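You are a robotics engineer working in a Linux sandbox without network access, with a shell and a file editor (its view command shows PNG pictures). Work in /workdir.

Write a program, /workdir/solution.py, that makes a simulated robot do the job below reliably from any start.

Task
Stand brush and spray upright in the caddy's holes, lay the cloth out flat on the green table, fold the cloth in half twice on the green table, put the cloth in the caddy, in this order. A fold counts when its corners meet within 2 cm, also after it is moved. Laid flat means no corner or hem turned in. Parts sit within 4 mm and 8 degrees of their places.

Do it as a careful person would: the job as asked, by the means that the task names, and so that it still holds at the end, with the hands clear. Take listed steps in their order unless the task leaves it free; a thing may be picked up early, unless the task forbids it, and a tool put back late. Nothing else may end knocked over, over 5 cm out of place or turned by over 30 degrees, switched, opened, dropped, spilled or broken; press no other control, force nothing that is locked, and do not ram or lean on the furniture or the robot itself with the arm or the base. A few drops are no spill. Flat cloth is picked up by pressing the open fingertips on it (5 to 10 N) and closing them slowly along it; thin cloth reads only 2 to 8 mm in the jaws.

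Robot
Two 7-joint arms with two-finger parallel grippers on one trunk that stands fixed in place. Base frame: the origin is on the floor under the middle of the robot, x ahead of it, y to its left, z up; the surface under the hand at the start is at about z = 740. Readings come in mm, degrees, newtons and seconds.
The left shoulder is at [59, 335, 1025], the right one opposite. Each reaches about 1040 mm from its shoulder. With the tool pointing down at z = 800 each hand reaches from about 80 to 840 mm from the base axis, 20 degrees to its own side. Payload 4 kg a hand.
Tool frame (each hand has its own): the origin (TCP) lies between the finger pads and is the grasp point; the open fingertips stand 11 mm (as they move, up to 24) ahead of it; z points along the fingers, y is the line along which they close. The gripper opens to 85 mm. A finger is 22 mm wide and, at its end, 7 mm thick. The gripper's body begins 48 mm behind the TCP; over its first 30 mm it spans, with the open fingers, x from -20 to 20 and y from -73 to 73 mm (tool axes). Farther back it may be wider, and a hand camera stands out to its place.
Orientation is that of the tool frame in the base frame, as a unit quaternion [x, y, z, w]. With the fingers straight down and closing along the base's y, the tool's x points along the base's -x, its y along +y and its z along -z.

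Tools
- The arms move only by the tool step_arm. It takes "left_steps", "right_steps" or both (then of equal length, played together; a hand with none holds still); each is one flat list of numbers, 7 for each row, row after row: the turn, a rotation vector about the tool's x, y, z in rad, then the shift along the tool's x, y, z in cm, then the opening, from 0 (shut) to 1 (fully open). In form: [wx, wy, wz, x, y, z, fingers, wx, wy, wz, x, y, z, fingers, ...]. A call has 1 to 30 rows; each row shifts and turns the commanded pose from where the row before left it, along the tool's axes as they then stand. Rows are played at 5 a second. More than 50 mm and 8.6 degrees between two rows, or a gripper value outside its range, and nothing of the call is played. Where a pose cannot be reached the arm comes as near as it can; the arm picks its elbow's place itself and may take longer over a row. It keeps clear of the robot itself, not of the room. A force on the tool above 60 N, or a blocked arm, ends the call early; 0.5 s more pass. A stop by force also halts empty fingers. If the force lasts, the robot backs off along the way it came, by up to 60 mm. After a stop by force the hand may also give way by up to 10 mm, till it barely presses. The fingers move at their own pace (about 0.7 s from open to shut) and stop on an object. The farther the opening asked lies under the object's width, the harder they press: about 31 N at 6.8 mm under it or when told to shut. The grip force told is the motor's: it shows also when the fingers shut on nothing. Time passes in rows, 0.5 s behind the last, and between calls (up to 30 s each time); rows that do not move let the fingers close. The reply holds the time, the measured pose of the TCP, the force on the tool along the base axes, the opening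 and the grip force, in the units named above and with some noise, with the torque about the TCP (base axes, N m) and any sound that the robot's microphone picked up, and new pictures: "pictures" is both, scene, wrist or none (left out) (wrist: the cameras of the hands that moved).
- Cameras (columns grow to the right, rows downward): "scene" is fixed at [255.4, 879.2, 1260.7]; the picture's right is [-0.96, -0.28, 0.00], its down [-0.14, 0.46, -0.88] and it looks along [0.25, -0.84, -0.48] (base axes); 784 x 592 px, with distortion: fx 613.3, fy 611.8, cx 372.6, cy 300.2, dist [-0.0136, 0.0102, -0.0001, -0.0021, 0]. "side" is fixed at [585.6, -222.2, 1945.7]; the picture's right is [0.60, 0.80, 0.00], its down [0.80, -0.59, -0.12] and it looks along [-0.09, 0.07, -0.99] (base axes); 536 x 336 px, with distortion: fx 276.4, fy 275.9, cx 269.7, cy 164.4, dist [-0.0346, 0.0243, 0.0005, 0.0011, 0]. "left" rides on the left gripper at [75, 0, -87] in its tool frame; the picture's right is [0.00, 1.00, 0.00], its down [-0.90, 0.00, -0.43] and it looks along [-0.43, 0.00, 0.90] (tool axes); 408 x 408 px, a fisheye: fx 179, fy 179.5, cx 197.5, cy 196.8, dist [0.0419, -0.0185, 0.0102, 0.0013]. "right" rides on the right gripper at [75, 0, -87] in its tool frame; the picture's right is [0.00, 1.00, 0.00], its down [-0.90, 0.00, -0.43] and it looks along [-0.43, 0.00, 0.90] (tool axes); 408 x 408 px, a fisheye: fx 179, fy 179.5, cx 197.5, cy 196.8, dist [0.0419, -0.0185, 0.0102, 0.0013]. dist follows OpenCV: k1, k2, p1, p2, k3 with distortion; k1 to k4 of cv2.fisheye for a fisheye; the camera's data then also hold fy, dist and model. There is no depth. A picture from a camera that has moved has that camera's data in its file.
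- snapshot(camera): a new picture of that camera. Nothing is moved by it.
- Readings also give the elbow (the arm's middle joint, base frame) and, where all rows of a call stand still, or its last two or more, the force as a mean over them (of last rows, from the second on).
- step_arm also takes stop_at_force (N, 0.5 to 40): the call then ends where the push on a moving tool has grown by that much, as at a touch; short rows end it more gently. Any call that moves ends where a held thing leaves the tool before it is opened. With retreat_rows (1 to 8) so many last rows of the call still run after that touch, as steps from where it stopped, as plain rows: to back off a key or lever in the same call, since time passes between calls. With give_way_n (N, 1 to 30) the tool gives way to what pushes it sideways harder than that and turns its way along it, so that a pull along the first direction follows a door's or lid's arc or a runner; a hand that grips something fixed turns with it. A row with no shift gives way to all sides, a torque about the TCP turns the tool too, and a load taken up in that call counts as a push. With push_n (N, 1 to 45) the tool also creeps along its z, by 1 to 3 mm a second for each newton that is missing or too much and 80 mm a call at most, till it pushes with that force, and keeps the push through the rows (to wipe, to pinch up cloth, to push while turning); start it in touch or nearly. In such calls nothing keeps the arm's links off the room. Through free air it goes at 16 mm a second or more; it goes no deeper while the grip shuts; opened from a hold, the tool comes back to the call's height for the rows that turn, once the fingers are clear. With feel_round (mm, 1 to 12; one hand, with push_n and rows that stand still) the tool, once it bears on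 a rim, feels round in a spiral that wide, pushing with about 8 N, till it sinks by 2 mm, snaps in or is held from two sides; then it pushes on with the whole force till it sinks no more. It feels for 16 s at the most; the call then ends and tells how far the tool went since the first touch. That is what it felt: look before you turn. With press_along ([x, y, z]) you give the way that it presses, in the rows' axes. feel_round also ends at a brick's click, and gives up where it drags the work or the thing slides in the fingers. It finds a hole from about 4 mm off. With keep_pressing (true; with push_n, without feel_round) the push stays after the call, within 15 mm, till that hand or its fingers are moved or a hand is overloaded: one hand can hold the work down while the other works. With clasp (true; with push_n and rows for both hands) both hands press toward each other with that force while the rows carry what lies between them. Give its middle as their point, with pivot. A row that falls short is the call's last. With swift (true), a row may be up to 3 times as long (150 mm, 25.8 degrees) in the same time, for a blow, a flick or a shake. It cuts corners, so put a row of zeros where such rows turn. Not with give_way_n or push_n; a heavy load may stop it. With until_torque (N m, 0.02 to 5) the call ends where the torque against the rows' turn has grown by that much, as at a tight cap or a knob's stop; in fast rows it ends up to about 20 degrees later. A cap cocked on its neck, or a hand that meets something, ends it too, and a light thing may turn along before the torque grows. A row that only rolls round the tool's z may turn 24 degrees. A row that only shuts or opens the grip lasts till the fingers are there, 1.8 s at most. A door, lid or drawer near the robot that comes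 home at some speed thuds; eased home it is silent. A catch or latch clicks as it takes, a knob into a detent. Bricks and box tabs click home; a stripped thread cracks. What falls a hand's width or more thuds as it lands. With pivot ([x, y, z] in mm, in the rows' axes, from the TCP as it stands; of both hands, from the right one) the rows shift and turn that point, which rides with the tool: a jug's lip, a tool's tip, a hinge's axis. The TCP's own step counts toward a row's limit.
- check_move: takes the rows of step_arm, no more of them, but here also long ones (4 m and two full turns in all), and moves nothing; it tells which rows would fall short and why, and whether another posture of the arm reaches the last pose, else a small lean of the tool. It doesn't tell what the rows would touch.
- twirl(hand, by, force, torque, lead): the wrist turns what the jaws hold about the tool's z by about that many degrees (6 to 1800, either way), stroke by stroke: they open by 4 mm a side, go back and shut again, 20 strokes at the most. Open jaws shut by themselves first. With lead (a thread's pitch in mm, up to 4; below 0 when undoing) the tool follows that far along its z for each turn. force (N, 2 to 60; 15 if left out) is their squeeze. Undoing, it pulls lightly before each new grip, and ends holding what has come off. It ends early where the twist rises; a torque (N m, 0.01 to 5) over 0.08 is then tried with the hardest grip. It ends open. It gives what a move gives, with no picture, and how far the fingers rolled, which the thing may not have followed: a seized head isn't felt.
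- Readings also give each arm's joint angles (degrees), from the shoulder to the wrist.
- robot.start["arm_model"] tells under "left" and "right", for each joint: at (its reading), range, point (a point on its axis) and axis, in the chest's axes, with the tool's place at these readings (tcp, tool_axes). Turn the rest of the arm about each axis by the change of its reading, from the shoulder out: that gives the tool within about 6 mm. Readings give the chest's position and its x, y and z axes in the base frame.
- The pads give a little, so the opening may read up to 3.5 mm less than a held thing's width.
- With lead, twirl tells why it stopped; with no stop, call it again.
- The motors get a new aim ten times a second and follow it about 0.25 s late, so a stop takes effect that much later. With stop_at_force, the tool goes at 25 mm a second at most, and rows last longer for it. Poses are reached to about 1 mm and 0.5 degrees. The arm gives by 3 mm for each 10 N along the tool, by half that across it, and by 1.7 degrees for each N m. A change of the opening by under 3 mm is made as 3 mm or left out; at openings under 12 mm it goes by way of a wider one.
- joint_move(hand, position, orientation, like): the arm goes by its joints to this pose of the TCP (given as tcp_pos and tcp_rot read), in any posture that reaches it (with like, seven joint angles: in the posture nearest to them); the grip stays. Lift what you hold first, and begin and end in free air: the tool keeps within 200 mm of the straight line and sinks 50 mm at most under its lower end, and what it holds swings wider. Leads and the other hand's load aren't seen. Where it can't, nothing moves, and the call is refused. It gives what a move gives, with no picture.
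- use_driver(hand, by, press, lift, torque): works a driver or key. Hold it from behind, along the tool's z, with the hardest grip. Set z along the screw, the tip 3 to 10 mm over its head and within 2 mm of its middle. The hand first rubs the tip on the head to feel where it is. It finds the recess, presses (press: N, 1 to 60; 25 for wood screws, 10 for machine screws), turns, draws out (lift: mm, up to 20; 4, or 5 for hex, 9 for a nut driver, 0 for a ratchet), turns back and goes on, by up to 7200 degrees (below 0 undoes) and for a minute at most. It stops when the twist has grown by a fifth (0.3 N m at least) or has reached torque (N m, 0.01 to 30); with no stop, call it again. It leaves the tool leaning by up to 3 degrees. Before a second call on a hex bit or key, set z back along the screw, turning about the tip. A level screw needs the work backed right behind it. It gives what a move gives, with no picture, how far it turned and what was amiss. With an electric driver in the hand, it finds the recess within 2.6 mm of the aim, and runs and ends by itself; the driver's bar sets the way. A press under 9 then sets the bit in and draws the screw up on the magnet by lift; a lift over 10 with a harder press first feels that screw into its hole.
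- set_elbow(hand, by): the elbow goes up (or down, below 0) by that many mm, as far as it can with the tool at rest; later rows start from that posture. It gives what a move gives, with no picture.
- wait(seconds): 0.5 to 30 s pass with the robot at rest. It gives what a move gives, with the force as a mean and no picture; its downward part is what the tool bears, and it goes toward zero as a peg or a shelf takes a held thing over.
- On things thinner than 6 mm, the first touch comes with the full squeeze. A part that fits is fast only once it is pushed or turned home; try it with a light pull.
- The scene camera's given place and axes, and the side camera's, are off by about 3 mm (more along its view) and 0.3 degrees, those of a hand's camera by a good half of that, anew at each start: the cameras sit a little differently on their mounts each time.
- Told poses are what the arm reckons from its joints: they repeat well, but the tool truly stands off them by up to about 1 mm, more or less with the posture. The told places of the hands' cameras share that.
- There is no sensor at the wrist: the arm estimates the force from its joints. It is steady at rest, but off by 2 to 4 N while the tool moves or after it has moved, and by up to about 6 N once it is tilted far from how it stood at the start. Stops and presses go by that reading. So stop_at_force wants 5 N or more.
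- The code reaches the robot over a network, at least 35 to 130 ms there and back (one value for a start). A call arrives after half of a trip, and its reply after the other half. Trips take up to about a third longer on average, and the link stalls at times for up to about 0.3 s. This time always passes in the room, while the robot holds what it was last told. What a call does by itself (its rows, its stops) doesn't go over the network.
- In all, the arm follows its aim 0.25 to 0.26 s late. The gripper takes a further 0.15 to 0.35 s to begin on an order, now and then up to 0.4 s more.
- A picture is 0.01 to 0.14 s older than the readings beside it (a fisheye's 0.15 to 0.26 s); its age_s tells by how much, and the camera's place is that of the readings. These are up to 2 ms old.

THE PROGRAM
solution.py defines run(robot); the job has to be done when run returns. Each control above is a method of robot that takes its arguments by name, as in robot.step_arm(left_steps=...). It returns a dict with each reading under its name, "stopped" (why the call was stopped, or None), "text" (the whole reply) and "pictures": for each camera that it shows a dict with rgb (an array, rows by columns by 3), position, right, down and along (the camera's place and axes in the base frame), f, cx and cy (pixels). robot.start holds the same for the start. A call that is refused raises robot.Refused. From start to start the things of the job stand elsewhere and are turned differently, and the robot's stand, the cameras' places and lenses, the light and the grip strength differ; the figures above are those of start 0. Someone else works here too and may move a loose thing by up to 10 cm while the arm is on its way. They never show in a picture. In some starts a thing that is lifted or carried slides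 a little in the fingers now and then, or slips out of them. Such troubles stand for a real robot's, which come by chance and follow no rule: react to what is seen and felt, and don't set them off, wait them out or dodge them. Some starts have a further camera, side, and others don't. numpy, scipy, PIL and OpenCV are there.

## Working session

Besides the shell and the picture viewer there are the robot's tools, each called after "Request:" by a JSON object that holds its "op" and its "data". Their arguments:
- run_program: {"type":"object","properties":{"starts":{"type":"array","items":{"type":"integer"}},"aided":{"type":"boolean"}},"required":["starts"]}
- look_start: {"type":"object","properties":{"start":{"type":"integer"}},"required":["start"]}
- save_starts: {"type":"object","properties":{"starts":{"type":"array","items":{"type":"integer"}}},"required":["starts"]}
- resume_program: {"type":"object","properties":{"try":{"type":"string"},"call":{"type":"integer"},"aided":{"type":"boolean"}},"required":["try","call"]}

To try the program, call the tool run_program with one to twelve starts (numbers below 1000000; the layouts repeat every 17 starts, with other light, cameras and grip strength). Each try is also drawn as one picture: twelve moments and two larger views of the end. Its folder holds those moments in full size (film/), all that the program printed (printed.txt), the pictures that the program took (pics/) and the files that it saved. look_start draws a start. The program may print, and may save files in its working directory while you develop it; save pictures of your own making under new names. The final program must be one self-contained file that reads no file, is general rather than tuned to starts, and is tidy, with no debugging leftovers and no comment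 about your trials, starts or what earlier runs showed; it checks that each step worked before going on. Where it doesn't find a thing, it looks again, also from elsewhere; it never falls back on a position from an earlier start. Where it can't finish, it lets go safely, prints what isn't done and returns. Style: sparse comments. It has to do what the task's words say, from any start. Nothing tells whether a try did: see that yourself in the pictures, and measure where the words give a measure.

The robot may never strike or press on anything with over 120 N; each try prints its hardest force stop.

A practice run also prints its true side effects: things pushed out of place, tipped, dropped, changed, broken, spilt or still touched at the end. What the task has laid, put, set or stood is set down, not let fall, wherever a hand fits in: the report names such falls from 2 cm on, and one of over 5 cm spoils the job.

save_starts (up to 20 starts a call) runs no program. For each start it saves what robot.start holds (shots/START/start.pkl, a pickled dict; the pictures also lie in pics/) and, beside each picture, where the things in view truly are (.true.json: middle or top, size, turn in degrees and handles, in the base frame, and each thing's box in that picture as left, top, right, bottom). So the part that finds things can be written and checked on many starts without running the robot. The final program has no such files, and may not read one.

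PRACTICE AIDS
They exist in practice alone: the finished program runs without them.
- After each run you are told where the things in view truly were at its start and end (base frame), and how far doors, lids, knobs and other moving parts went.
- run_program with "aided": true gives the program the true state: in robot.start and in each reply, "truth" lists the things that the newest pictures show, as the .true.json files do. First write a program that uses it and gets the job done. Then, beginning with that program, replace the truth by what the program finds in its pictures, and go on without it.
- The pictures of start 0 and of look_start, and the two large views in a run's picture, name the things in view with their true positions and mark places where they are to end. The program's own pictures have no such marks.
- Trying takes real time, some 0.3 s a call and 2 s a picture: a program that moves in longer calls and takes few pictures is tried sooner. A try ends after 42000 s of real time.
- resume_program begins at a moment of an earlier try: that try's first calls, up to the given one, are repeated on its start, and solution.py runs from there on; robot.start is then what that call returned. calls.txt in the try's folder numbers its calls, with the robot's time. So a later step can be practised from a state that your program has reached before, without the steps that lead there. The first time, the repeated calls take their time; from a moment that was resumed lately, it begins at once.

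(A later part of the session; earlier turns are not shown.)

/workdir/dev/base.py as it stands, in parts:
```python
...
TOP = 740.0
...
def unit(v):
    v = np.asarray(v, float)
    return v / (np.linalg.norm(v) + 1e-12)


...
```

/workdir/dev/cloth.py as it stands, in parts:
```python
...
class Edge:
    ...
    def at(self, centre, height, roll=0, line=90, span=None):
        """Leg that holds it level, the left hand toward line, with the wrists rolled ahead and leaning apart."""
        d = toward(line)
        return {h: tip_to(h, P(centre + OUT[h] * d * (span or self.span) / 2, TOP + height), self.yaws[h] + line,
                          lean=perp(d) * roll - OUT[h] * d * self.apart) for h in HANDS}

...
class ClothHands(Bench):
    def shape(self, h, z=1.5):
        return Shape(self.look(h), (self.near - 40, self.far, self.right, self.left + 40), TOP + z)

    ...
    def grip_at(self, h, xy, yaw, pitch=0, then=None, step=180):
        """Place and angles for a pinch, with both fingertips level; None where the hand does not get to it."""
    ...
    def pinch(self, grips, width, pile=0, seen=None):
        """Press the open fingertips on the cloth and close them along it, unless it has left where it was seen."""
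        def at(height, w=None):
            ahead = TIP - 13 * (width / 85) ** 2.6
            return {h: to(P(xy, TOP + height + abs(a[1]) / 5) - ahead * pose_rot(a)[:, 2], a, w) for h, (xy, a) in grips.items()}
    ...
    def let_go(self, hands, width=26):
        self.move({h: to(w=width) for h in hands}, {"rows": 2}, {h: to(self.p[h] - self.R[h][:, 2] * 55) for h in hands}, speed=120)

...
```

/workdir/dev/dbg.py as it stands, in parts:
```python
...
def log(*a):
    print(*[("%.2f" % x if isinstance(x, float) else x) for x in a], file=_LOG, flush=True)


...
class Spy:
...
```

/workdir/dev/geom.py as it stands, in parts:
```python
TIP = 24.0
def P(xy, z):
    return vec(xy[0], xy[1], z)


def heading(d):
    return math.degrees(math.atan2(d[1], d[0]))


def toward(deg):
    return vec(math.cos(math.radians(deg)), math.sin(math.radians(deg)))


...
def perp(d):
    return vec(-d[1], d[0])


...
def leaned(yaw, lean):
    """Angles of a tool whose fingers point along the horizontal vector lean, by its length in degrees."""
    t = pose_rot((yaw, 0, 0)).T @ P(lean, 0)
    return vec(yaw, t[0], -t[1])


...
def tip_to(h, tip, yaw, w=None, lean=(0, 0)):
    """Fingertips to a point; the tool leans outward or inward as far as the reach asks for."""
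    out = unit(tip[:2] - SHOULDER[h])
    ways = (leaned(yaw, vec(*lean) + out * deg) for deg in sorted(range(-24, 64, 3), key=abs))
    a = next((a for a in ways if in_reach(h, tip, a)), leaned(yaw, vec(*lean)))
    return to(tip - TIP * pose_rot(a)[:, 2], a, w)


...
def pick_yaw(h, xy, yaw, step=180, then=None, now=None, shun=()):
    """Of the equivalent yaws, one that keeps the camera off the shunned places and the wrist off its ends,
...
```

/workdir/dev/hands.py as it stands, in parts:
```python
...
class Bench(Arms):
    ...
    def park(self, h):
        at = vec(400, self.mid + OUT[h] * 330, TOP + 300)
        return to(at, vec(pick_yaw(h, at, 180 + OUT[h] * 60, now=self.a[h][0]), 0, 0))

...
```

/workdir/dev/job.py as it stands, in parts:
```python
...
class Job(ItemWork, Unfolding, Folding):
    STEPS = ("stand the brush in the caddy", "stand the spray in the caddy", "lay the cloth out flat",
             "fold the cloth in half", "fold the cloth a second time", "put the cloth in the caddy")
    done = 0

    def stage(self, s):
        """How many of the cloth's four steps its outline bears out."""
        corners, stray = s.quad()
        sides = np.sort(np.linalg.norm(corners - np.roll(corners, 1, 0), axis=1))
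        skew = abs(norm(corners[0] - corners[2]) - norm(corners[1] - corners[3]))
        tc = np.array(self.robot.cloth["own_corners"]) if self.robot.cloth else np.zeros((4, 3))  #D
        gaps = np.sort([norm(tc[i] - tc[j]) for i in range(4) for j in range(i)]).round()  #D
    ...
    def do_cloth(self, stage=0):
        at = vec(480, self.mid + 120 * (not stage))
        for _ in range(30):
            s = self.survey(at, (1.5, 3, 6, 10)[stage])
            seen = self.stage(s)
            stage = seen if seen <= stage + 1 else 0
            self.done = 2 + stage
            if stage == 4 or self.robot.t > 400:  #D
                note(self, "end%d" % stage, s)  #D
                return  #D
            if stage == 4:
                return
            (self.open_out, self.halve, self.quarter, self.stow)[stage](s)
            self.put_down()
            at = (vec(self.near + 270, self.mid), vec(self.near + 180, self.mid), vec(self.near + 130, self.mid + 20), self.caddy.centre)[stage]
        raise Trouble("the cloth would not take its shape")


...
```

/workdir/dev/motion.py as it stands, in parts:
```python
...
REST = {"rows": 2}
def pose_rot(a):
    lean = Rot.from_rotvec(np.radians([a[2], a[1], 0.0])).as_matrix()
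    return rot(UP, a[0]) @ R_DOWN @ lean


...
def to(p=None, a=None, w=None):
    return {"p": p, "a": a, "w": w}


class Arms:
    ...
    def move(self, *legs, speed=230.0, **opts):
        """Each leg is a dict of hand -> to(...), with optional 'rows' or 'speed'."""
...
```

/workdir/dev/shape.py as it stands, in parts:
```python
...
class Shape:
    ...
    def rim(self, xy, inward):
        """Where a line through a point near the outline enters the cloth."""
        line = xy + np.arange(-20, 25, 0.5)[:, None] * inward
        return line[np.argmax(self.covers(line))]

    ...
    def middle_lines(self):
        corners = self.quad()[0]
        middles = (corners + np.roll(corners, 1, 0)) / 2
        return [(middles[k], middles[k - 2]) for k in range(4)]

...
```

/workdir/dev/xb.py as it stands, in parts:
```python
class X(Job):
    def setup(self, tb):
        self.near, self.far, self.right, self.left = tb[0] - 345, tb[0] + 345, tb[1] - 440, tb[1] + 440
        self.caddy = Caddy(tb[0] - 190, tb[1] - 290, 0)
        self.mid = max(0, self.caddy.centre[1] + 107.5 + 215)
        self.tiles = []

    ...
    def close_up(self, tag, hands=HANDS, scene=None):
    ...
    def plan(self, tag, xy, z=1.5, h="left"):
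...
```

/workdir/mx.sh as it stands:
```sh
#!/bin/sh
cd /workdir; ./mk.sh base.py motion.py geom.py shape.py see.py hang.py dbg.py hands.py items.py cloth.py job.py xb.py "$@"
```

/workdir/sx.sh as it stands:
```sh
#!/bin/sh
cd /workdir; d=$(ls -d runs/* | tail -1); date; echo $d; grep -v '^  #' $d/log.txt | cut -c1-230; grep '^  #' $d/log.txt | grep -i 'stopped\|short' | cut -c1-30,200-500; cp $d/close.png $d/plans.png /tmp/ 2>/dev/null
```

```bash
cd /workdir && cat dev/x5.py | head -20 && cat > dev/x6.py <<'E'


def run(robot):
    robot = Spy(robot)
    j = X(robot)
    j.setup((585, -40))
    try:
        j.do_cloth()
    except Trouble as e:
        log("TROUBLE", e)
    log("end real", _time.time() - _T0, "t", robot.t, "done", j.done)
E
sed -i 's/self.robot.t > 400/self.robot.t > self.cap/' dev/job.py && sed -i 's/^    done = 0$/    done = 0\n    cap = 420  #D/' dev/job.py && ./mx.sh x6.py && grep -n '^96\|^ *96' runs/016_start24/calls.txt | cut -c1-200
```

```text
def run(robot):
    robot = Spy(robot)
    j = X(robot)
    j.setup((585, -40))
    j.look("left")
    nr, fr, fl, nl = j.by_place()[:, :2]
    g = j.hem({"left": (nl + fl) / 2, "right": (nr + fr) / 2}, vec(1, 0), 2, 40, inset=12)
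    j.pinch2(g, last=10)
    j.shut(HANDS)
    span = norm(j.tip("left") - j.tip("right"))
    pose = lambda x, z, roll=0: j.abreast2(x, span, z, INWARD, 0, roll)
    n = j.near
    j.move(pose(560, 170), pose(n - 30, 170), pose(n - 30, 100), {"rows": 1}, {**pose(n + 60, 85, 10), "speed": 130}, {**pose(n + 150, 45, 25), "speed": 130}, {**pose(n + 240, 12, 30), "speed": 130})
    j.withdraw(HANDS)
    s = j.plan("fold1", (420, 0), 3)

    nr, fr, fl, nl = j.quad4(s)
    ends = {"left": (fl + fr) / 2, "right": (nl + nr) / 2}
ok
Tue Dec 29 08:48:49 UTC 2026
96:96 200.4 s snapshot
```

Request:
{"op": "resume_program", "data": {"try": "016_start24", "call": 96, "aided": true}}

```text
start 24: the program ran to its end; ended at 285 s after 39 calls; force stops 0; side effects: none; picture: runs/022_start24/film.png
truly, at the start (base frame, mm): dusting brush middle [720.0, -318.0, 797.0], turned 94.0 degrees; screen spray middle [683.0, -422.0, 796.0], turned 70.0 degrees; cloth middle [488.0, 274.0, 758.0], its own corners [[577.0, 211.0, 741.0], [493.0, 225.0, 741.0], [390.0, 318.0, 741.0], [562.0, 260.0, 741.0]], 18% lying open; green table top [585.0, -40.0, 740.0], turned -90.0 degrees; caddy top [395.0, -330.0, 744.0], turned -90.0 degrees; caddy middle [420.0, -330.0, 757.0], turned -90.0 degrees
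truly, at the end (base frame, mm): dusting brush middle [527.0, -289.0, 801.0], turned 94.0 degrees; screen spray middle [528.0, -369.0, 800.0], turned 70.0 degrees; cloth middle [396.0, -341.0, 751.0], its own corners [[333.0, -257.0, 749.0], [335.0, -256.0, 747.0], [339.0, -244.0, 747.0], [325.0, -275.0, 751.0]], 26% lying open; green table top [585.0, -40.0, 740.0], turned -90.0 degrees; caddy top [395.0, -330.0, 744.0], turned -90.0 degrees; caddy middle [420.0, -330.0, 757.0], turned -90.0 degrees
```

```bash
cd /workdir && ./sx.sh; ls runs/022_start24 runs/022_start24/pics
```

```text
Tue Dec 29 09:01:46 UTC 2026
runs/022_start24
   stage? area 0.969 stray 4.5 skew 4.2 whole True [301.7 304.6 315.1 316.8] gaps [305. 306. 315. 315. 438. 439.] open 0.98
== 01 halve call=5 t=204.0 real=13 true [[720, 157, 742], [722, -158, 741], [417, -161, 746], [414, 154, 742]] top 752.0 open 0.98
     area 1.069 whole True [[ 417.4 -157.5] a90 r[309, 309] b1.7 w0.99] [[ 722.  -156.2] a87 r[309, 309] b3.2 w0.88] [[721.3 160.6] a87 r[309, 309] b2.7 w0.94] [[419.6 157.6] a91 r[309, 309] b3.0 w0.90]
   pinched 2.50 2.50
   stage? area 0.493 stray 3.4 skew 2.5 whole True [155.3 156.1 315.  317.3] gaps [  4.   8. 315. 316. 318. 319.] open 0.51
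== 02 quarter call=16 t=233.6 real=290 true [[336, 156, 741], [337, -162, 741], [342, -163, 747], [338, 153, 743]] top 750.0 open 0.51
     area 0.543 whole True [[ 340.1 -160.7] a86 r[153, 309] b4.0 w0.76] [[ 495.4 -158. ] a90 r[309, 157] b2.5 w0.96] [[495.4 157. ] a87 r[153, 309] b2.7 w0.93] [[339.3 156.6] a92 r[309, 157] b1.9 w0.95]
   pinched 3.70 4.30
   stage? area 0.249 stray 5.7 skew 0.4 whole True [155.2 155.4 156.7 163.9] gaps [ 3.  8. 11. 11. 15. 16.] open 0.26
== 03 stow call=27 t=260.6 real=514 true [[288, -62, 746], [290, -60, 744], [298, -59, 742], [303, -67, 747]] top 761.0 open 0.26
     area 0.275 whole True [[291.4 -58.4] a96 r[37, 149] b3.0 w0.42] [[455.3 -58.5] a87 r[117, 33] b5.1 w0.27] [[450.7  98.1] a86 r[153, 157] b3.2 w0.87]
   pinched 4.00
== 04 wall call=34 t=276.6 real=637 true [[364, -77, 746], [366, -78, 744], [363, -85, 742], [354, -89, 746]] top 838.0 open 0.18
   stage? area 0.254 stray 9.5 skew 0.1 whole True [152.6 156.3 157.4 168.9] gaps [ 3. 13. 14. 20. 22. 34.] open 0.26
== 05 end4 call=39 t=284.7 real=688 true [[333, -257, 749], [335, -256, 747], [339, -244, 747], [325, -275, 751]] top 777.0 open 0.26
     area 0.280 whole True [[ 313.7 -407.5] a84 r[101, 149] b3.4 w0.77] [[ 464.4 -431.4] a90 r[49, 73] b5.0 w0.49] [[ 496.6 -277.2] a90 r[157, 149] b2.1 w0.97] [[ 344.5 -241.4] a99 r[53, 157] b2.4 w0.61]
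end real 688.12 t 284.70 done 6
runs/022_start24:
01_halve.png
02_quarter.png
03_stow.png
05_end4.png
calls.txt
film
film.png
log.txt
pics
printed.txt
solution.py

runs/022_start24/pics:
123_left.json
123_left.png
125_left.json
125_left.png
127_left.json
127_left.png
128_right.json
128_right.png
130_left.json
130_left.png
140_left.json
140_left.png
141_right.json
141_right.png
143_left.json
143_left.png
153_left.json
153_left.png
154_right.json
154_right.png
156_right.json
156_right.png
162_scene.json
162_scene.png
166_right.json
166_right.png
167_right.json
167_right.png
```

View /workdir/runs/022_start24/film.png

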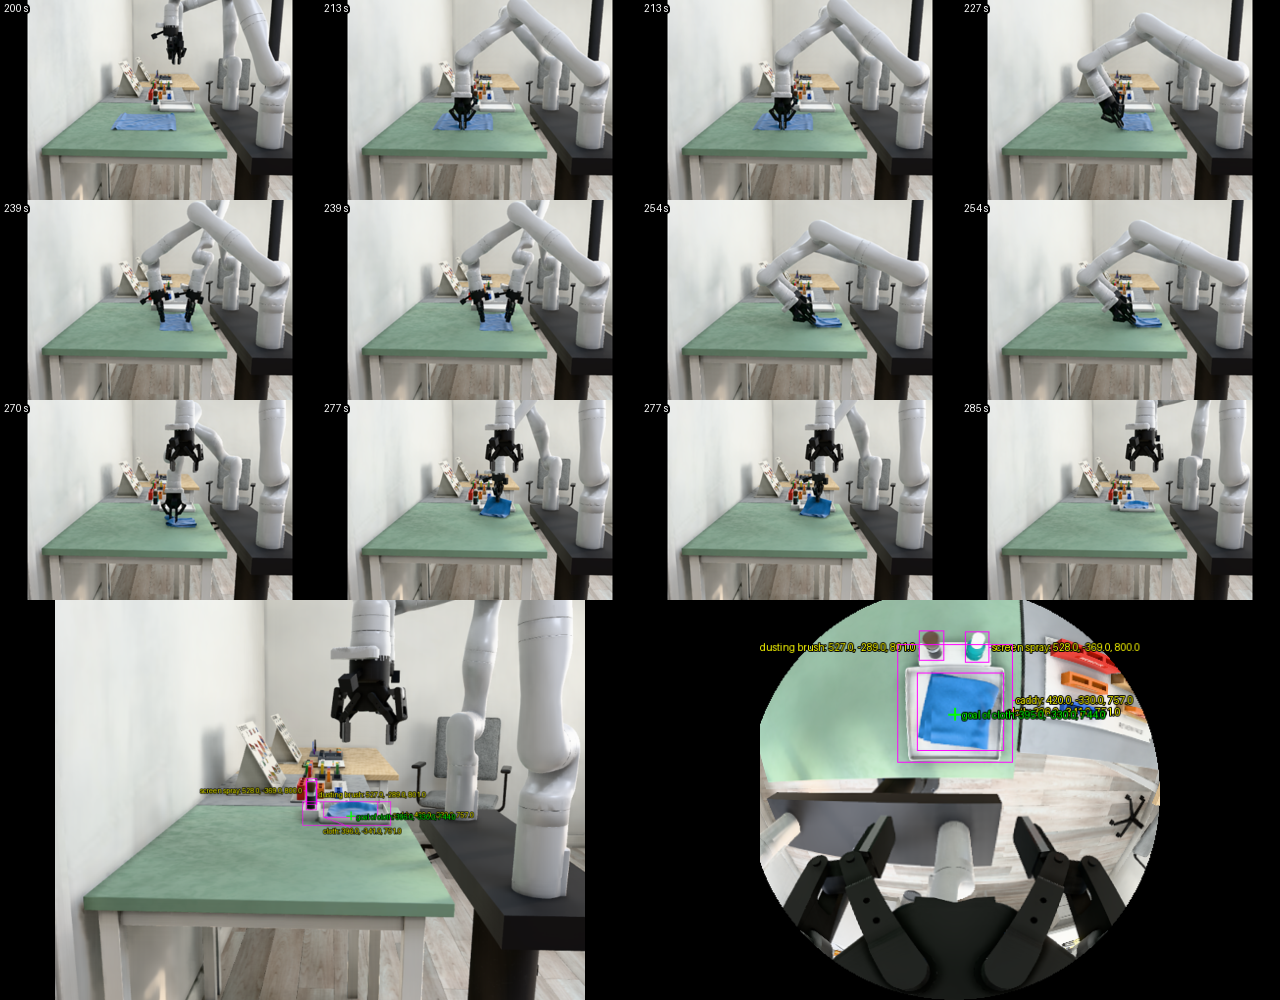

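```bash
cd /workdir && cat crop.py | head -30; python3 - <<'E'
import cv2, numpy as np
d='/workdir/runs/022_start24/'
def crop(f,cx,cy,n=130,z=2.2):
    im=cv2.imread(d+f); H,W=im.shape[:2]
    # origin (200,-480), flipped
    u=W-1-(cy+480); v=H-1-(cx-200)
    return cv2.resize(cv2.getRectSubPix(im,(2*n,2*n),(u,v)),None,fx=z,fy=z,interpolation=cv2.INTER_CUBIC)
a=crop('03_stow.png',370,20); b=crop('05_end4.png',400,-335)
s=cv2.imread(d+'pics/162_scene.png'); s=cv2.resize(s[200:460,400:660],(a.shape[1],a.shape[0]),interpolation=cv2.INTER_CUBIC)
cv2.imwrite('/tmp/a.png',np.hstack([a,s,b]))
E
grep '^  #' runs/022_start24/log.txt | tail -12 | cut -c1-220
```

```text
import sys, cv2, numpy as np
# usage: crop.py out cols size files...   crops plan views around the cloth
out, cols, S = sys.argv[1], int(sys.argv[2]), int(sys.argv[3])
ims=[]
for f in sys.argv[4:]:
    im=cv2.imread(f); g=im[...,::-1].astype(np.float32); s=g.sum(-1)+30
    b=(np.minimum((g[...,2]-g[...,1])/s,(g[...,2]-g[...,0])/s-0.04)>0.05).astype(np.uint8)
    n,l,st,c=cv2.connectedComponentsWithStats(b)
    if n>1:
        k=1+np.argmax(st[1:,4]); x,y=st[k,0]+st[k,2]//2, st[k,1]+st[k,3]//2
    else: x,y=im.shape[1]//2,im.shape[0]//2
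    im=cv2.copyMakeBorder(im,250,250,250,250,0)[y+15:y+485,x+15:x+485]
    im=cv2.resize(im,(S,S),interpolation=cv2.INTER_AREA)
    cv2.putText(im,f.split('start')[-1][:-4],(3,12),0,0.42,(0,0,255),1); ims.append(im)
while len(ims)%cols: ims.append(np.zeros_like(ims[0]))
cv2.imwrite(out,np.vstack([np.hstack(ims[i:i+cols]) for i in range(0,len(ims),cols)]))
print(len(ims))
  #22 t=250.0  | l [300.6, 84.1, 933.1] F[-1.5, 0.2, -1.4] w3.7 g30.2 j[70, 10, 38, 123, -22, 46, -108] | r [300.7, -43.4, 932.8] F[1.1, -0.4, -0.5] w4.3 g30.9 j[13, 15, -35, 117, 0, 42, 44]
  #23 t=254.5  | l [436.7, 84.2, 774.0] F[-1.7, 0.8, -0.1] w3.7 g30.7 j[29, 68, 26, 66, -41, 98, -86] | r [436.6, -45.1, 773.9] F[2.1, -1.7, 0.7] w4.3 g31.1 j[9, 72, -29, 60, -2, 88, 63]
  #24 t=256.6  | l [474.8, 95.0, 811.5] F[-2.5, 1.2, -2.2] w25.7 g0.1 j[26, 69, 26, 55, -40, 107, -90] | r [474.9, -54.8, 812.0] F[1.6, -1.4, -0.5] w26.4 g0.1 j[9, 72, -29, 49, -2, 98, 62]
  #25 t=260.6  | l [295.1, 19.4, 1072.3] F[-1.3, 0.5, -1.4] w85.2 g0.0 j[67, 11, 18, 90, -3, 80, -49] | r [401.7, -331.4, 1040.2] F[1.3, -0.4, -0.1] w26.4 g0.1 j[-32, 8, -36, 101, 5, 73, 115]
  #28 t=263.9  | l [399.6, 329.8, 1038.7] F[0.7, -1.0, -0.8] w85.2 g0.1 j[40, 6, 45, 103, -5, 73, -53] | r [425.9, 19.8, 866.9] F[1.0, -1.3, -1.2] w63.9 g0.0 j[27, 40, -27, 89, 21, 56, 29]
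  #30 t=266.1  | r [426.1, 19.9, 770.5] F[0.5, -1.0, -0.9] w63.9 g0.0 j[30, 49, -23, 93, 25, 44, 26]
  #31 t=269.7 {'push_n': 7} | r [425.6, 20.5, 767.4] F[0.0, -1.5, 6.2] w14.3 g3.1 j[30, 49, -23, 92, 25, 44, 26]
  #32 t=271.9  | r [425.7, 19.4, 767.7] F[2.0, -1.2, 2.2] w4.0 g31.1 j[30, 49, -23, 93, 25, 44, 26]
  #33 t=276.6  | r [394.1, -186.8, 832.1] F[2.0, -0.3, -0.4] w4.0 g31.0 j[27, 26, 5, 120, -4, 34, -43]
  #35 t=279.4  | r [394.9, -397.6, 781.4] F[1.6, -1.8, -0.2] w3.7 g30.4 j[-52, 45, -25, 116, -15, 38, 42]
  #36 t=282.3  | r [393.4, -424.9, 828.2] F[0.6, -1.3, -0.7] w25.7 g0.0 j[-55, 39, -24, 112, -14, 48, 41]
  #37 t=284.7  | l [399.5, 329.6, 1039.5] F[-0.5, -0.7, 0.7] w85.2 g0.1 j[41, 6, 45, 104, -4, 72, -54] | r [318.2, -330.1, 1072.9] F[1.5, -0.1, -0.2] w85.2 g0.2 j[-38, -8, -32, 107, -4, 79, 8]
```

View /tmp/a.png

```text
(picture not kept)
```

```bash
cd /workdir && sed -n '118,136p' runs/022_start24/calls.txt && cat > dev/x7.py <<'E'


def run(robot):
    robot = Spy(robot)
    j = X(robot)
    j.setup((585, -40))
    h, caddy = "right", j.caddy
    s = j.shape("left", 6)
    fold, back = max(s.middle_lines(), key=lambda ends: (ends[0] - ends[1]) @ toward(0))
    d = unit(fold - back)
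    grip = j.grip_at(h, s.rim(fold, -d) - d * 23, heading(d) + 270, step=360)
    j.pinch({h: grip}, 64, 8)
    j.close_up("pinched", [h])
    here = grip[0]
    route = [(here + d * 65 - perp(d) * 25, 30, 0), (here + d * 85 - perp(d) * 90, 35, 0), (caddy.at(45, caddy.HALF + 85), 45, 0),
             (caddy.at(0, caddy.HALF + 35), 70, 0), (caddy.at(0, caddy.HALF - 40), 70, 10), (caddy.at(0, 20), 52, 18), (caddy.at(0, -20), 36, 24), (caddy.at(0, -55), 22, 30)]
    tail, legs = here - d * 90, []
    for xy, height, roll in route:
        for p in np.linspace(here, xy, 12):
            tail = p + unit(tail - p) * 90
        here, ahead = xy, unit(xy - tail)
        legs.append({h: tip_to(h, P(xy, TOP + height), heading(ahead) + 270, lean=-ahead * roll)})
    j.move(*legs[:4], speed=110)
    j.close_up("wall", [h], P(caddy.centre, TOP))
    for k in range(4, 8):
        j.move(legs[k], speed=110)
        j.close_up("in%d" % k, [h], P(caddy.centre, TOP))
    j.move({h: to(w=26)}, {"rows": 2})
    j.close_up("opened", [h], P(caddy.centre, TOP))
    j.move({h: to(j.p[h] - j.R[h][:, 2] * 55)}, speed=120)
    j.close_up("drawn", [h], P(caddy.centre, TOP))
    j.plan("end", caddy.centre, 10, h)
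E
./mx.sh x7.py
```

```text
118 250.0 s step_arm
119 254.5 s step_arm
120 256.6 s step_arm
121 260.6 s step_arm
122 260.6 s snapshot
123 260.9 s snapshot
124 263.9 s step_arm
125 263.9 s snapshot
126 266.1 s step_arm
127 269.7 s step_arm
128 271.9 s step_arm
129 276.6 s step_arm
130 276.7 s snapshot
131 279.4 s step_arm
132 282.3 s step_arm
133 284.7 s step_arm
134 284.7 s snapshot
135 284.9 s snapshot
ok
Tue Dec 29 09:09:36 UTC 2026
```

Request:
{"op": "resume_program", "data": {"try": "022_start24", "call": 123, "aided": true}}

```text
start 24: the program ran to its end; ended at 289 s after 29 calls; force stops 0; side effects: none; picture: runs/023_start24/film.png
truly, at the start (base frame, mm): dusting brush middle [720.0, -318.0, 797.0], turned 94.0 degrees; screen spray middle [683.0, -422.0, 796.0], turned 70.0 degrees; cloth middle [488.0, 274.0, 758.0], its own corners [[577.0, 211.0, 741.0], [493.0, 225.0, 741.0], [390.0, 318.0, 741.0], [562.0, 260.0, 741.0]], 18% lying open; green table top [585.0, -40.0, 740.0], turned -90.0 degrees; caddy top [395.0, -330.0, 744.0], turned -90.0 degrees; caddy middle [420.0, -330.0, 757.0], turned -90.0 degrees
truly, at the end (base frame, mm): dusting brush middle [527.0, -289.0, 801.0], turned 94.0 degrees; screen spray middle [528.0, -369.0, 800.0], turned 70.0 degrees; cloth middle [394.0, -341.0, 750.0], its own corners [[329.0, -258.0, 749.0], [332.0, -257.0, 747.0], [336.0, -246.0, 747.0], [322.0, -276.0, 751.0]], 26% lying open; green table top [585.0, -40.0, 740.0], turned -90.0 degrees; caddy top [395.0, -330.0, 744.0], turned -90.0 degrees; caddy middle [420.0, -330.0, 757.0], turned -90.0 degrees
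```

```bash
cd /workdir && ./sx.sh
```

```text
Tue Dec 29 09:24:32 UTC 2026
runs/023_start24
   pinched 4.00
-- pinched t 271.80 open 0.23 top 772.00 [[312, -64, 746], [313, -62, 744], [321, -62, 742], [328, -67, 747]] r: w4.0 rel[-98.8 -86.5   3. ]
-- wall t 276.60 open 0.18 top 838.00 [[362, -78, 746], [364, -79, 744], [361, -84, 742], [352, -90, 746]] r: w3.7 rel[-41.1  98.2 -62.3]
-- in4 t 278.20 open 0.19 top 838.00 [[341, -154, 745], [343, -154, 743], [347, -148, 743], [333, -169, 745]] r: w3.7 rel[-62.8  92.9 -65.3]
-- in5 t 279.60 open 0.20 top 818.00 [[330, -211, 777], [333, -207, 773], [336, -195, 769], [324, -226, 770]] r: w3.7 rel[-70.6  84.4 -21.1]
-- in6 t 280.90 open 0.23 top 803.00 [[330, -232, 756], [333, -231, 755], [337, -226, 763], [324, -248, 753]] r: w3.7 rel[-71.2 101.6 -23.4]
-- in7 t 282.20 open 0.24 top 788.00 [[329, -259, 749], [332, -258, 747], [335, -247, 747], [322, -276, 751]] r: w3.7 rel[-72.3 109.3 -10.6]
-- opened t 283.90 open 0.25 top 781.00 [[329, -259, 749], [332, -257, 747], [336, -246, 747], [322, -276, 751]] r: w25.7 rel[-72.3 109.1 -10.7]
-- drawn t 285.90 open 0.26 top 777.00 [[329, -258, 749], [332, -257, 747], [336, -246, 747], [322, -276, 751]] r: w25.7 rel[-71.7 136.9 -57.7]
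-- PLAN end t 288.40 open 0.26 top 777.00 [[329, -258, 749], [332, -257, 747], [336, -246, 747], [322, -276, 751]]
   stage? area 0.253 stray 10.6 skew 0.7 whole True [153.2 156.4 159.8 167.4] gaps [ 4. 12. 14. 19. 22. 33.] open 0.26
```

View /tmp/close.png

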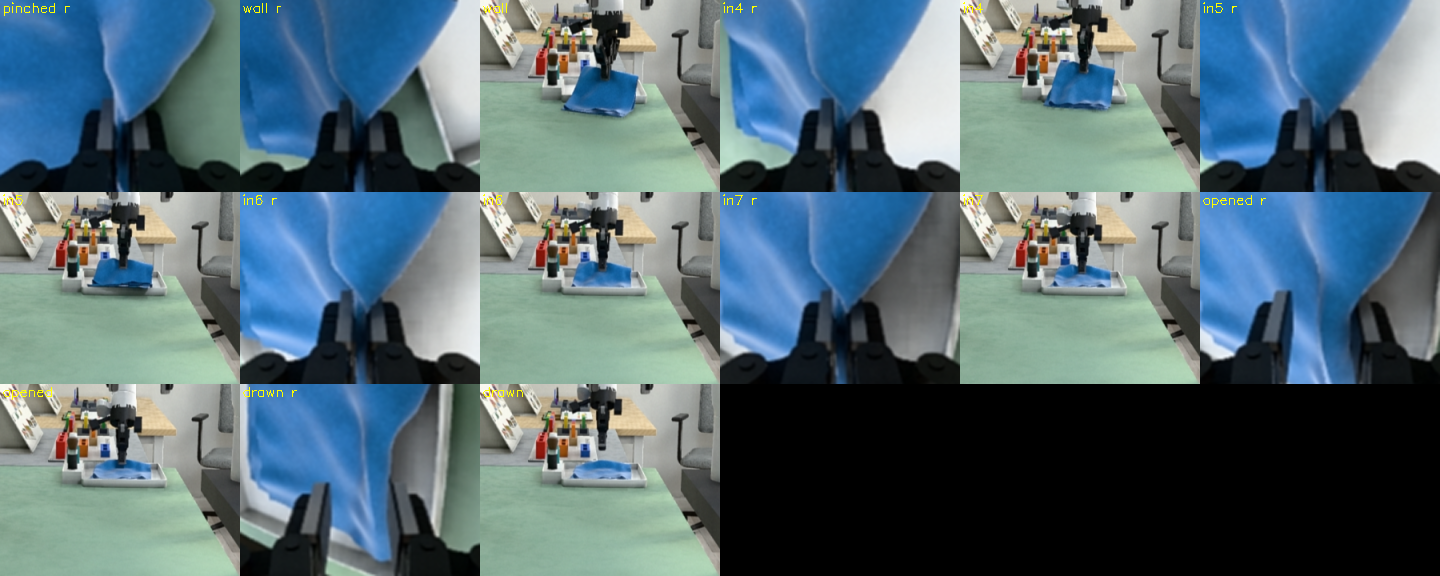

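```bash
cd /workdir && grep -v '^  #' runs/021_start24/log.txt | cut -c1-250; sed -n 20,60p dev/x5.py
```

```text
-- PLAN fold1 t 225.20 open 0.51 top 751.00 [[335, 158, 741], [335, -160, 741], [340, -160, 747], [337, 155, 744]]
   stage? area 0.509 stray 3.3 skew 0.9 whole True [155.  155.4 315.  316.8] gaps [  5.   8. 315. 315. 318. 318.] open 0.51
-- comb2 t 241.90 open 0.07 top 852.00 [[199, -79, 692], [213, -79, 691], [224, -75, 698], [196, -77, 706]] l: w3.7 rel[ -14.  -136.3 -121.2] r: w4.7 rel[ -14.7  -17.3 -121.3]
-- low2 t 245.30 open 0.24 top 778.00 [[286, -84, 745], [286, -81, 743], [294, -82, 742], [299, -84, 747]] l: w3.7 rel[-116.  -144.8  -11. ] r: w4.3 rel[-116.7  -25.2  -12.1]
-- free2 t 248.00 open 0.26 top 761.00 [[285, -84, 745], [286, -81, 743], [294, -82, 742], [298, -84, 747]] l: w26.4 rel[-152.2 -153.7  -45.4] r: w26.4 rel[-151.8  -16.   -46.7]
-- PLAN fold2 t 252.20 open 0.26 top 761.00 [[285, -84, 745], [286, -81, 743], [294, -82, 742], [298, -84, 747]]
   stage? area 0.255 stray 4.0 skew 3.5 whole True [154.2 156.2 158.7 161.4] gaps [ 4.  7.  8. 10. 13. 13.] open 0.26
-- closed t 262.10 open 0.23 top 768.00 [[310, -81, 745], [310, -78, 743], [319, -79, 742], [322, -82, 747]] r: w13.9 rel[-102.7  -83.1    3.9]
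-- hung t 272.70 open 0.10 top 915.00 [[251, -395, 761], [268, -398, 762], [310, -351, 745], [242, -396, 777]] r: w4.7 rel[ -12.   -65.6 -111.2]
-- in t 276.40 open 0.22 top 783.00 [[313, -395, 746], [313, -394, 745], [359, -288, 745], [328, -399, 748]] r: w4.7 rel[-78.3  42.  -10.9]
-- out t 279.30 open 0.23 top 780.00 [[311, -395, 747], [312, -394, 745], [359, -288, 745], [324, -401, 748]] r: w35.6 rel[-77.8  42.1 -61.2]
-- PLAN stowed t 282.90 open 0.23 top 780.00 [[311, -395, 747], [312, -394, 745], [359, -288, 745], [324, -401, 748]]
   stage? area 0.241 stray 18.6 skew 8.1 whole True [145.2 145.8 156.8 158.9] gaps [  2.  14.  14. 116. 117. 118.] open 0.23
    ends = {"left": (fl + fr) / 2, "right": (nl + nr) / 2}
    d = unit(ends["left"] - ends["right"])
    yaws = {h: 180 + heading(d) for h in HANDS}
    g = j.hem(ends, perp(d), 0, 64, inset=16, yaws=yaws, pitch={"left": -12, "right": 12})
    j.pinch2(g, last=12, pile=3)
    j.shut(HANDS)
    span, c = norm(j.tip("left") - j.tip("right")), (j.tip("left") + j.tip("right"))[:2] / 2
    pose = lambda x, z, roll=0, line=90: j.abreast2(x, span, z, {h: 180 + line for h in HANDS}, 12, roll, line=line)
    j.move(pose(c[0], 160, 0, heading(d)), pose(c[0] - 40, 160, 0, 30), pose(c[0] - 80, 160, 0, 60), pose(n - 30, 160), pose(n - 30, 88), REST, speed=180)
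    j.close_up("comb2", scene=vec(260, 0, 780))
    j.move(pose(n + 55, 75, 15), pose(n + 120, 42, 38), pose(n + 175, 18, 45), REST, speed=120)
    j.close_up("low2", scene=vec(400, 0, 780))
    j.withdraw(HANDS)
    j.close_up("free2", scene=vec(400, 0, 780))
    s = j.plan("fold2", (400, 0), 6)

    nr, fr, fl, nl = j.quad4(s)
    d = unit(fl - fr)
    h = "right"
    j.pinch2({h: ((fl + fr) / 2 + perp(d) * 22, vec(heading(d), 0, 0), 64)}, last=16, pile=8)
    j.close_up("closed", [h])
    j.shut([h])
    cd = j.caddy
    at = lambda ahead, z: {h: tip_to(h, P(cd.at(ahead, 0), TOP + z), 90)}
    j.move({h: to(j.p[h] + vec(-20, 0, 150))}, at(-140, 150), REST, speed=150)
    j.close_up("hung", [h], scene=P(cd.centre, 800))
    j.move(at(-135, 108), at(-70, 90), at(10, 35), at(42, 16), REST, speed=110)
    j.close_up("in", [h], scene=P(cd.centre, 780))
    j.withdraw([h], 36)
    j.close_up("out", [h])
    j.plan("stowed", cd.centre, 10, "right")
```

View /workdir/runs/021_start24/close.png

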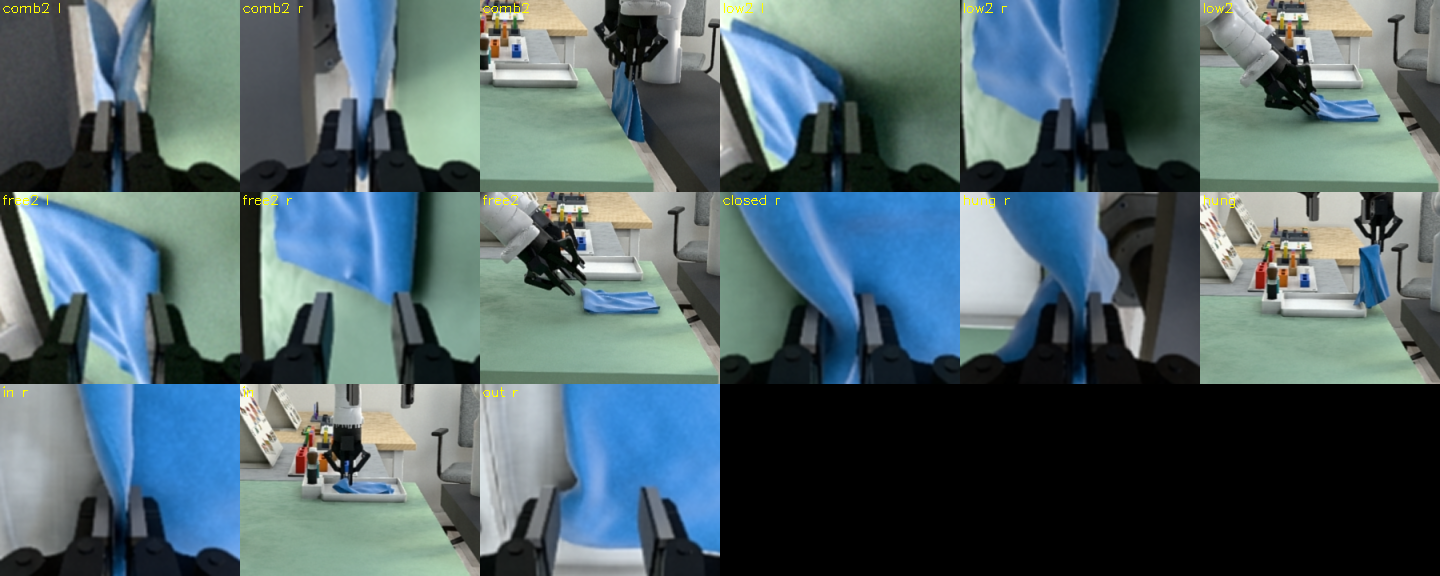

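```bash
cd /workdir && cat > dev/x7.py <<'E'


def run(robot):
    robot = Spy(robot)
    j = X(robot)
    j.setup((585, -40))
    h, caddy = "right", j.caddy
    s = j.shape("left", 6)
    fold, back = max(s.middle_lines(), key=lambda ends: (ends[0] - ends[1]) @ toward(0))
    d = unit(fold - back)
    grip = j.grip_at(h, s.rim(fold, -d) - d * 23, heading(d) + 270, step=360)
    j.pinch({h: grip}, 64, 8)
    j.close_up("pinched", [h])
    ahead = toward(caddy.yaw - 90)
    at = lambda left, z, roll=0: {h: tip_to(h, P(caddy.at(0, left), TOP + z), caddy.yaw + 180, lean=-ahead * roll)}
    j.move({h: to(j.p[h] + P(-d * 15, 70))}, {h: to(j.p[h] + P(-d * 55, 165))}, at(135, 170), REST, speed=130)
    j.close_up("hung", [h], P(caddy.at(0, 100), TOP + 60))
    for k, leg in enumerate([at(130, 152), at(92, 141), at(52, 123, 8), at(7, 88, 18), at(-32, 46, 28), at(-53, 20, 35)]):
        j.move(leg, speed=110)
        j.close_up("in%d" % k, [h], P(caddy.at(0, 100), TOP + 60))
    j.let_go([h])
    j.close_up("drawn", [h], P(caddy.centre, TOP))
    j.plan("end", caddy.centre, 10, h)
E
./mx.sh x7.py
```

```text
ok
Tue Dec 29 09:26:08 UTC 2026
```

Request:
{"op": "resume_program", "data": {"try": "022_start24", "call": 123, "aided": true}}

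```text
start 24: the program ran to its end; ended at 289 s after 32 calls; force stops 0; side effects: none; picture: runs/024_start24/film.png
truly, at the start (base frame, mm): dusting brush middle [720.0, -318.0, 797.0], turned 94.0 degrees; screen spray middle [683.0, -422.0, 796.0], turned 70.0 degrees; cloth middle [488.0, 274.0, 758.0], its own corners [[577.0, 211.0, 741.0], [493.0, 225.0, 741.0], [390.0, 318.0, 741.0], [562.0, 260.0, 741.0]], 18% lying open; green table top [585.0, -40.0, 740.0], turned -90.0 degrees; caddy top [395.0, -330.0, 744.0], turned -90.0 degrees; caddy middle [420.0, -330.0, 757.0], turned -90.0 degrees
truly, at the end (base frame, mm): dusting brush middle [527.0, -289.0, 801.0], turned 94.0 degrees; screen spray middle [528.0, -369.0, 800.0], turned 70.0 degrees; cloth middle [393.0, -336.0, 753.0], its own corners [[329.0, -257.0, 749.0], [328.0, -259.0, 747.0], [336.0, -235.0, 745.0], [323.0, -274.0, 752.0]], 25% lying open; green table top [585.0, -40.0, 740.0], turned -90.0 degrees; caddy top [395.0, -330.0, 744.0], turned -90.0 degrees; caddy middle [420.0, -330.0, 757.0], turned -90.0 degrees
```

```bash
cd /workdir && ./sx.sh
```

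```text
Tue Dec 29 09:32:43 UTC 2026
runs/024_start24
   pinched 4.00
-- pinched t 271.60 open 0.22 top 773.00 [[311, -63, 746], [312, -60, 744], [320, -60, 742], [327, -65, 747]] r: w4.0 rel[-99.1 -84.1   3.3]
-- hung t 276.40 open 0.08 top 935.00 [[344, -205, 778], [351, -218, 776], [359, -219, 751], [333, -199, 797]] r: w4.0 rel[ -62.4   -3.9 -112.1]
-- in0 t 277.30 open 0.08 top 917.00 [[341, -205, 760], [343, -212, 759], [356, -221, 741], [331, -198, 779]] r: w4.0 rel[ -64.     1.8 -111.9]
-- in1 t 278.40 open 0.10 top 907.00 [[338, -212, 756], [337, -215, 757], [346, -222, 741], [328, -224, 771]] r: w4.0 rel[ -66.6   14.2 -110.4]
-- in2 t 279.70 open 0.14 top 890.00 [[330, -210, 762], [330, -214, 761], [335, -199, 741], [324, -228, 768]] r: w4.0 rel[-71.3  49.9 -95.6]
-- in3 t 281.00 open 0.17 top 853.00 [[323, -251, 749], [325, -253, 747], [328, -228, 745], [320, -268, 749]] r: w3.7 rel[-74.9  54.2 -78.6]
-- in4 t 282.30 open 0.22 top 810.00 [[326, -249, 749], [326, -252, 747], [332, -228, 745], [320, -266, 752]] r: w3.7 rel[-74.9  96.7 -33.7]
-- in5 t 283.40 open 0.24 top 783.00 [[329, -257, 749], [328, -259, 747], [336, -235, 745], [323, -275, 752]] r: w3.7 rel[-72.8 108.   -8.7]
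-- drawn t 285.70 open 0.25 top 784.00 [[329, -257, 749], [328, -259, 747], [336, -235, 745], [323, -274, 752]] r: w25.7 rel[-72.8 140.6 -53.9]
-- PLAN end t 289.00 open 0.25 top 784.00 [[329, -257, 749], [328, -259, 747], [336, -235, 745], [323, -274, 752]]
   stage? area 0.248 stray 10.5 skew 7.6 whole True [137.5 138.3 151.2 173.4] gaps [ 3. 17. 18. 23. 25. 42.] open 0.25
```

View /tmp/close.png

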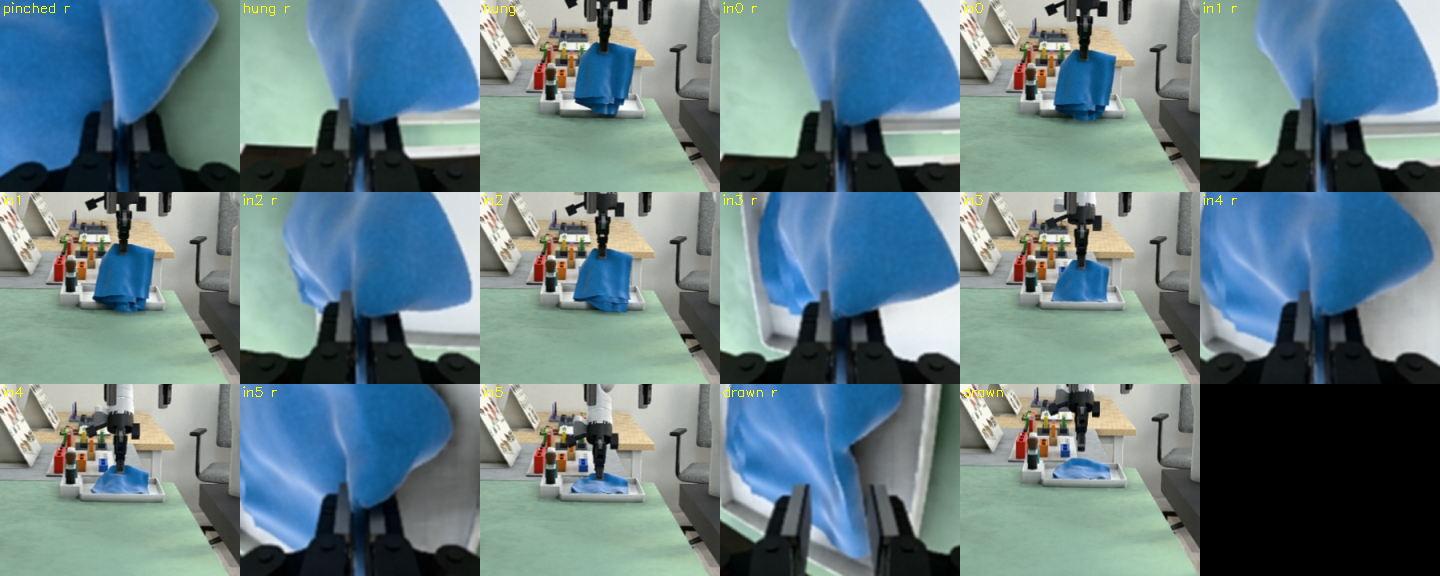

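```bash
cd /workdir && cat > dev/x7.py <<'E'


def run(robot):
    robot = Spy(robot)
    j = X(robot)
    j.setup((585, -40))
    V = int(_os.getcwd().split("/")[-1][:3]) - 25
    D, W, roll, share = [(32, 48, 5, 1), (48, 64, 4, 1), (24, 40, 10, 1), (32, 48, 5, 1.3)][V % 4]
    log("variant", D, W, roll, share)
    h, caddy = "right", j.caddy
    s = j.shape("left", 6)
    fold, back = max(s.middle_lines(), key=lambda ends: (ends[0] - ends[1]) @ toward(0))
    d = unit(fold - back)
    xy = s.rim(fold, -d) - d * (D - W / 2)
    a = leaned(pick_yaw(h, xy, heading(d) + 270, 360), -d * roll)
    ahead = TIP - 13 * (W / 85) ** 2.6
    at = lambda z, w=None: {h: to(P(xy, TOP + z) - ahead * pose_rot(a)[:, 2], a, w)}
    j.move({"left": j.park("left"), **at(110, W)}, at(30), {**at(12), "speed": 100})
    j.move(REST | {h: to()}, push_n=6)
    j.close_up("set", [h])
    ws = list(np.arange(W - 5, 13, -5.0)) + [14]
    p0 = j.p[h].copy()
    j.move(*[{h: to(p0 - P(d, 0) * share * (W - w0) / 2, w=w)} for w, w0 in zip(ws + [14], [W] + ws)], push_n=6)
    j.close_up("closed", [h])
    j.move({h: to(j.p[h] + P(-d * 2, 3.5))}, {h: to(j.p[h] + P(-d * 4, 3.5), w=0)})
    j.close_up("pinched", [h])
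    ahead = toward(caddy.yaw - 90)
    at = lambda left, z, roll=0: {h: tip_to(h, P(caddy.at(0, left), TOP + z), caddy.yaw + 180, lean=-ahead * roll)}
    j.move({h: to(j.p[h] + P(-d * 15, 70))}, {h: to(j.p[h] + P(-d * 55, 165))}, at(135, 175), REST, speed=150)
    j.close_up("hung", [h], P(caddy.at(0, 100), TOP + 60))
    j.move(at(130, 152), at(92, 141), at(52, 123, 8), at(7, 88, 18), at(-32, 46, 28), at(-53, 20, 35), speed=130)
    j.close_up("in", [h], P(caddy.at(0, 100), TOP + 60))
    j.let_go([h])
    j.plan("end", caddy.centre, 10, h)
E
./mx.sh x7.py
```

```text
ok
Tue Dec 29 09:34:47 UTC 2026
```

Request:
{"op": "resume_program", "data": {"try": "022_start24", "call": 123, "aided": true}}

```text
start 24: the program ran to its end; ended at 283 s after 17 calls; force stops 0; side effects: none; picture: runs/025_start24/film.png
truly, at the start (base frame, mm): dusting brush middle [720.0, -318.0, 797.0], turned 94.0 degrees; screen spray middle [683.0, -422.0, 796.0], turned 70.0 degrees; cloth middle [488.0, 274.0, 758.0], its own corners [[577.0, 211.0, 741.0], [493.0, 225.0, 741.0], [390.0, 318.0, 741.0], [562.0, 260.0, 741.0]], 18% lying open; green table top [585.0, -40.0, 740.0], turned -90.0 degrees; caddy top [395.0, -330.0, 744.0], turned -90.0 degrees; caddy middle [420.0, -330.0, 757.0], turned -90.0 degrees
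truly, at the end (base frame, mm): dusting brush middle [527.0, -289.0, 801.0], turned 94.0 degrees; screen spray middle [528.0, -369.0, 800.0], turned 70.0 degrees; cloth middle [402.0, -321.0, 749.0], its own corners [[344.0, -226.0, 754.0], [356.0, -228.0, 749.0], [343.0, -240.0, 745.0], [328.0, -247.0, 745.0]], 28% lying open; green table top [585.0, -40.0, 740.0], turned -90.0 degrees; caddy top [395.0, -330.0, 744.0], turned -90.0 degrees; caddy middle [420.0, -330.0, 757.0], turned -90.0 degrees
```

Request:
{"op": "resume_program", "data": {"try": "022_start24", "call": 123, "aided": true}}

```text
start 24: the program ran to its end; ended at 283 s after 17 calls; force stops 0; side effects: none; picture: runs/026_start24/film.png
truly, at the start (base frame, mm): dusting brush middle [720.0, -318.0, 797.0], turned 94.0 degrees; screen spray middle [683.0, -422.0, 796.0], turned 70.0 degrees; cloth middle [488.0, 274.0, 758.0], its own corners [[577.0, 211.0, 741.0], [493.0, 225.0, 741.0], [390.0, 318.0, 741.0], [562.0, 260.0, 741.0]], 18% lying open; green table top [585.0, -40.0, 740.0], turned -90.0 degrees; caddy top [395.0, -330.0, 744.0], turned -90.0 degrees; caddy middle [420.0, -330.0, 757.0], turned -90.0 degrees
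truly, at the end (base frame, mm): dusting brush middle [527.0, -289.0, 801.0], turned 94.0 degrees; screen spray middle [528.0, -369.0, 800.0], turned 70.0 degrees; cloth middle [393.0, -340.0, 750.0], its own corners [[324.0, -257.0, 748.0], [336.0, -252.0, 748.0], [332.0, -255.0, 747.0], [329.0, -265.0, 751.0]], 25% lying open; green table top [585.0, -40.0, 740.0], turned -90.0 degrees; caddy top [395.0, -330.0, 744.0], turned -90.0 degrees; caddy middle [420.0, -330.0, 757.0], turned -90.0 degrees
```

Request:
{"op": "resume_program", "data": {"try": "022_start24", "call": 123, "aided": true}}

```text
start 24: the program ran to its end; ended at 284 s after 17 calls; force stops 0; side effects: none; picture: runs/027_start24/film.png
truly, at the start (base frame, mm): dusting brush middle [720.0, -318.0, 797.0], turned 94.0 degrees; screen spray middle [683.0, -422.0, 796.0], turned 70.0 degrees; cloth middle [488.0, 274.0, 758.0], its own corners [[577.0, 211.0, 741.0], [493.0, 225.0, 741.0], [390.0, 318.0, 741.0], [562.0, 260.0, 741.0]], 18% lying open; green table top [585.0, -40.0, 740.0], turned -90.0 degrees; caddy top [395.0, -330.0, 744.0], turned -90.0 degrees; caddy middle [420.0, -330.0, 757.0], turned -90.0 degrees
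truly, at the end (base frame, mm): dusting brush middle [527.0, -289.0, 801.0], turned 94.0 degrees; screen spray middle [528.0, -369.0, 800.0], turned 70.0 degrees; cloth middle [400.0, -318.0, 750.0], its own corners [[342.0, -226.0, 749.0], [351.0, -226.0, 750.0], [337.0, -239.0, 745.0], [326.0, -246.0, 748.0]], 27% lying open; green table top [585.0, -40.0, 740.0], turned -90.0 degrees; caddy top [395.0, -330.0, 744.0], turned -90.0 degrees; caddy middle [420.0, -330.0, 757.0], turned -90.0 degrees
```

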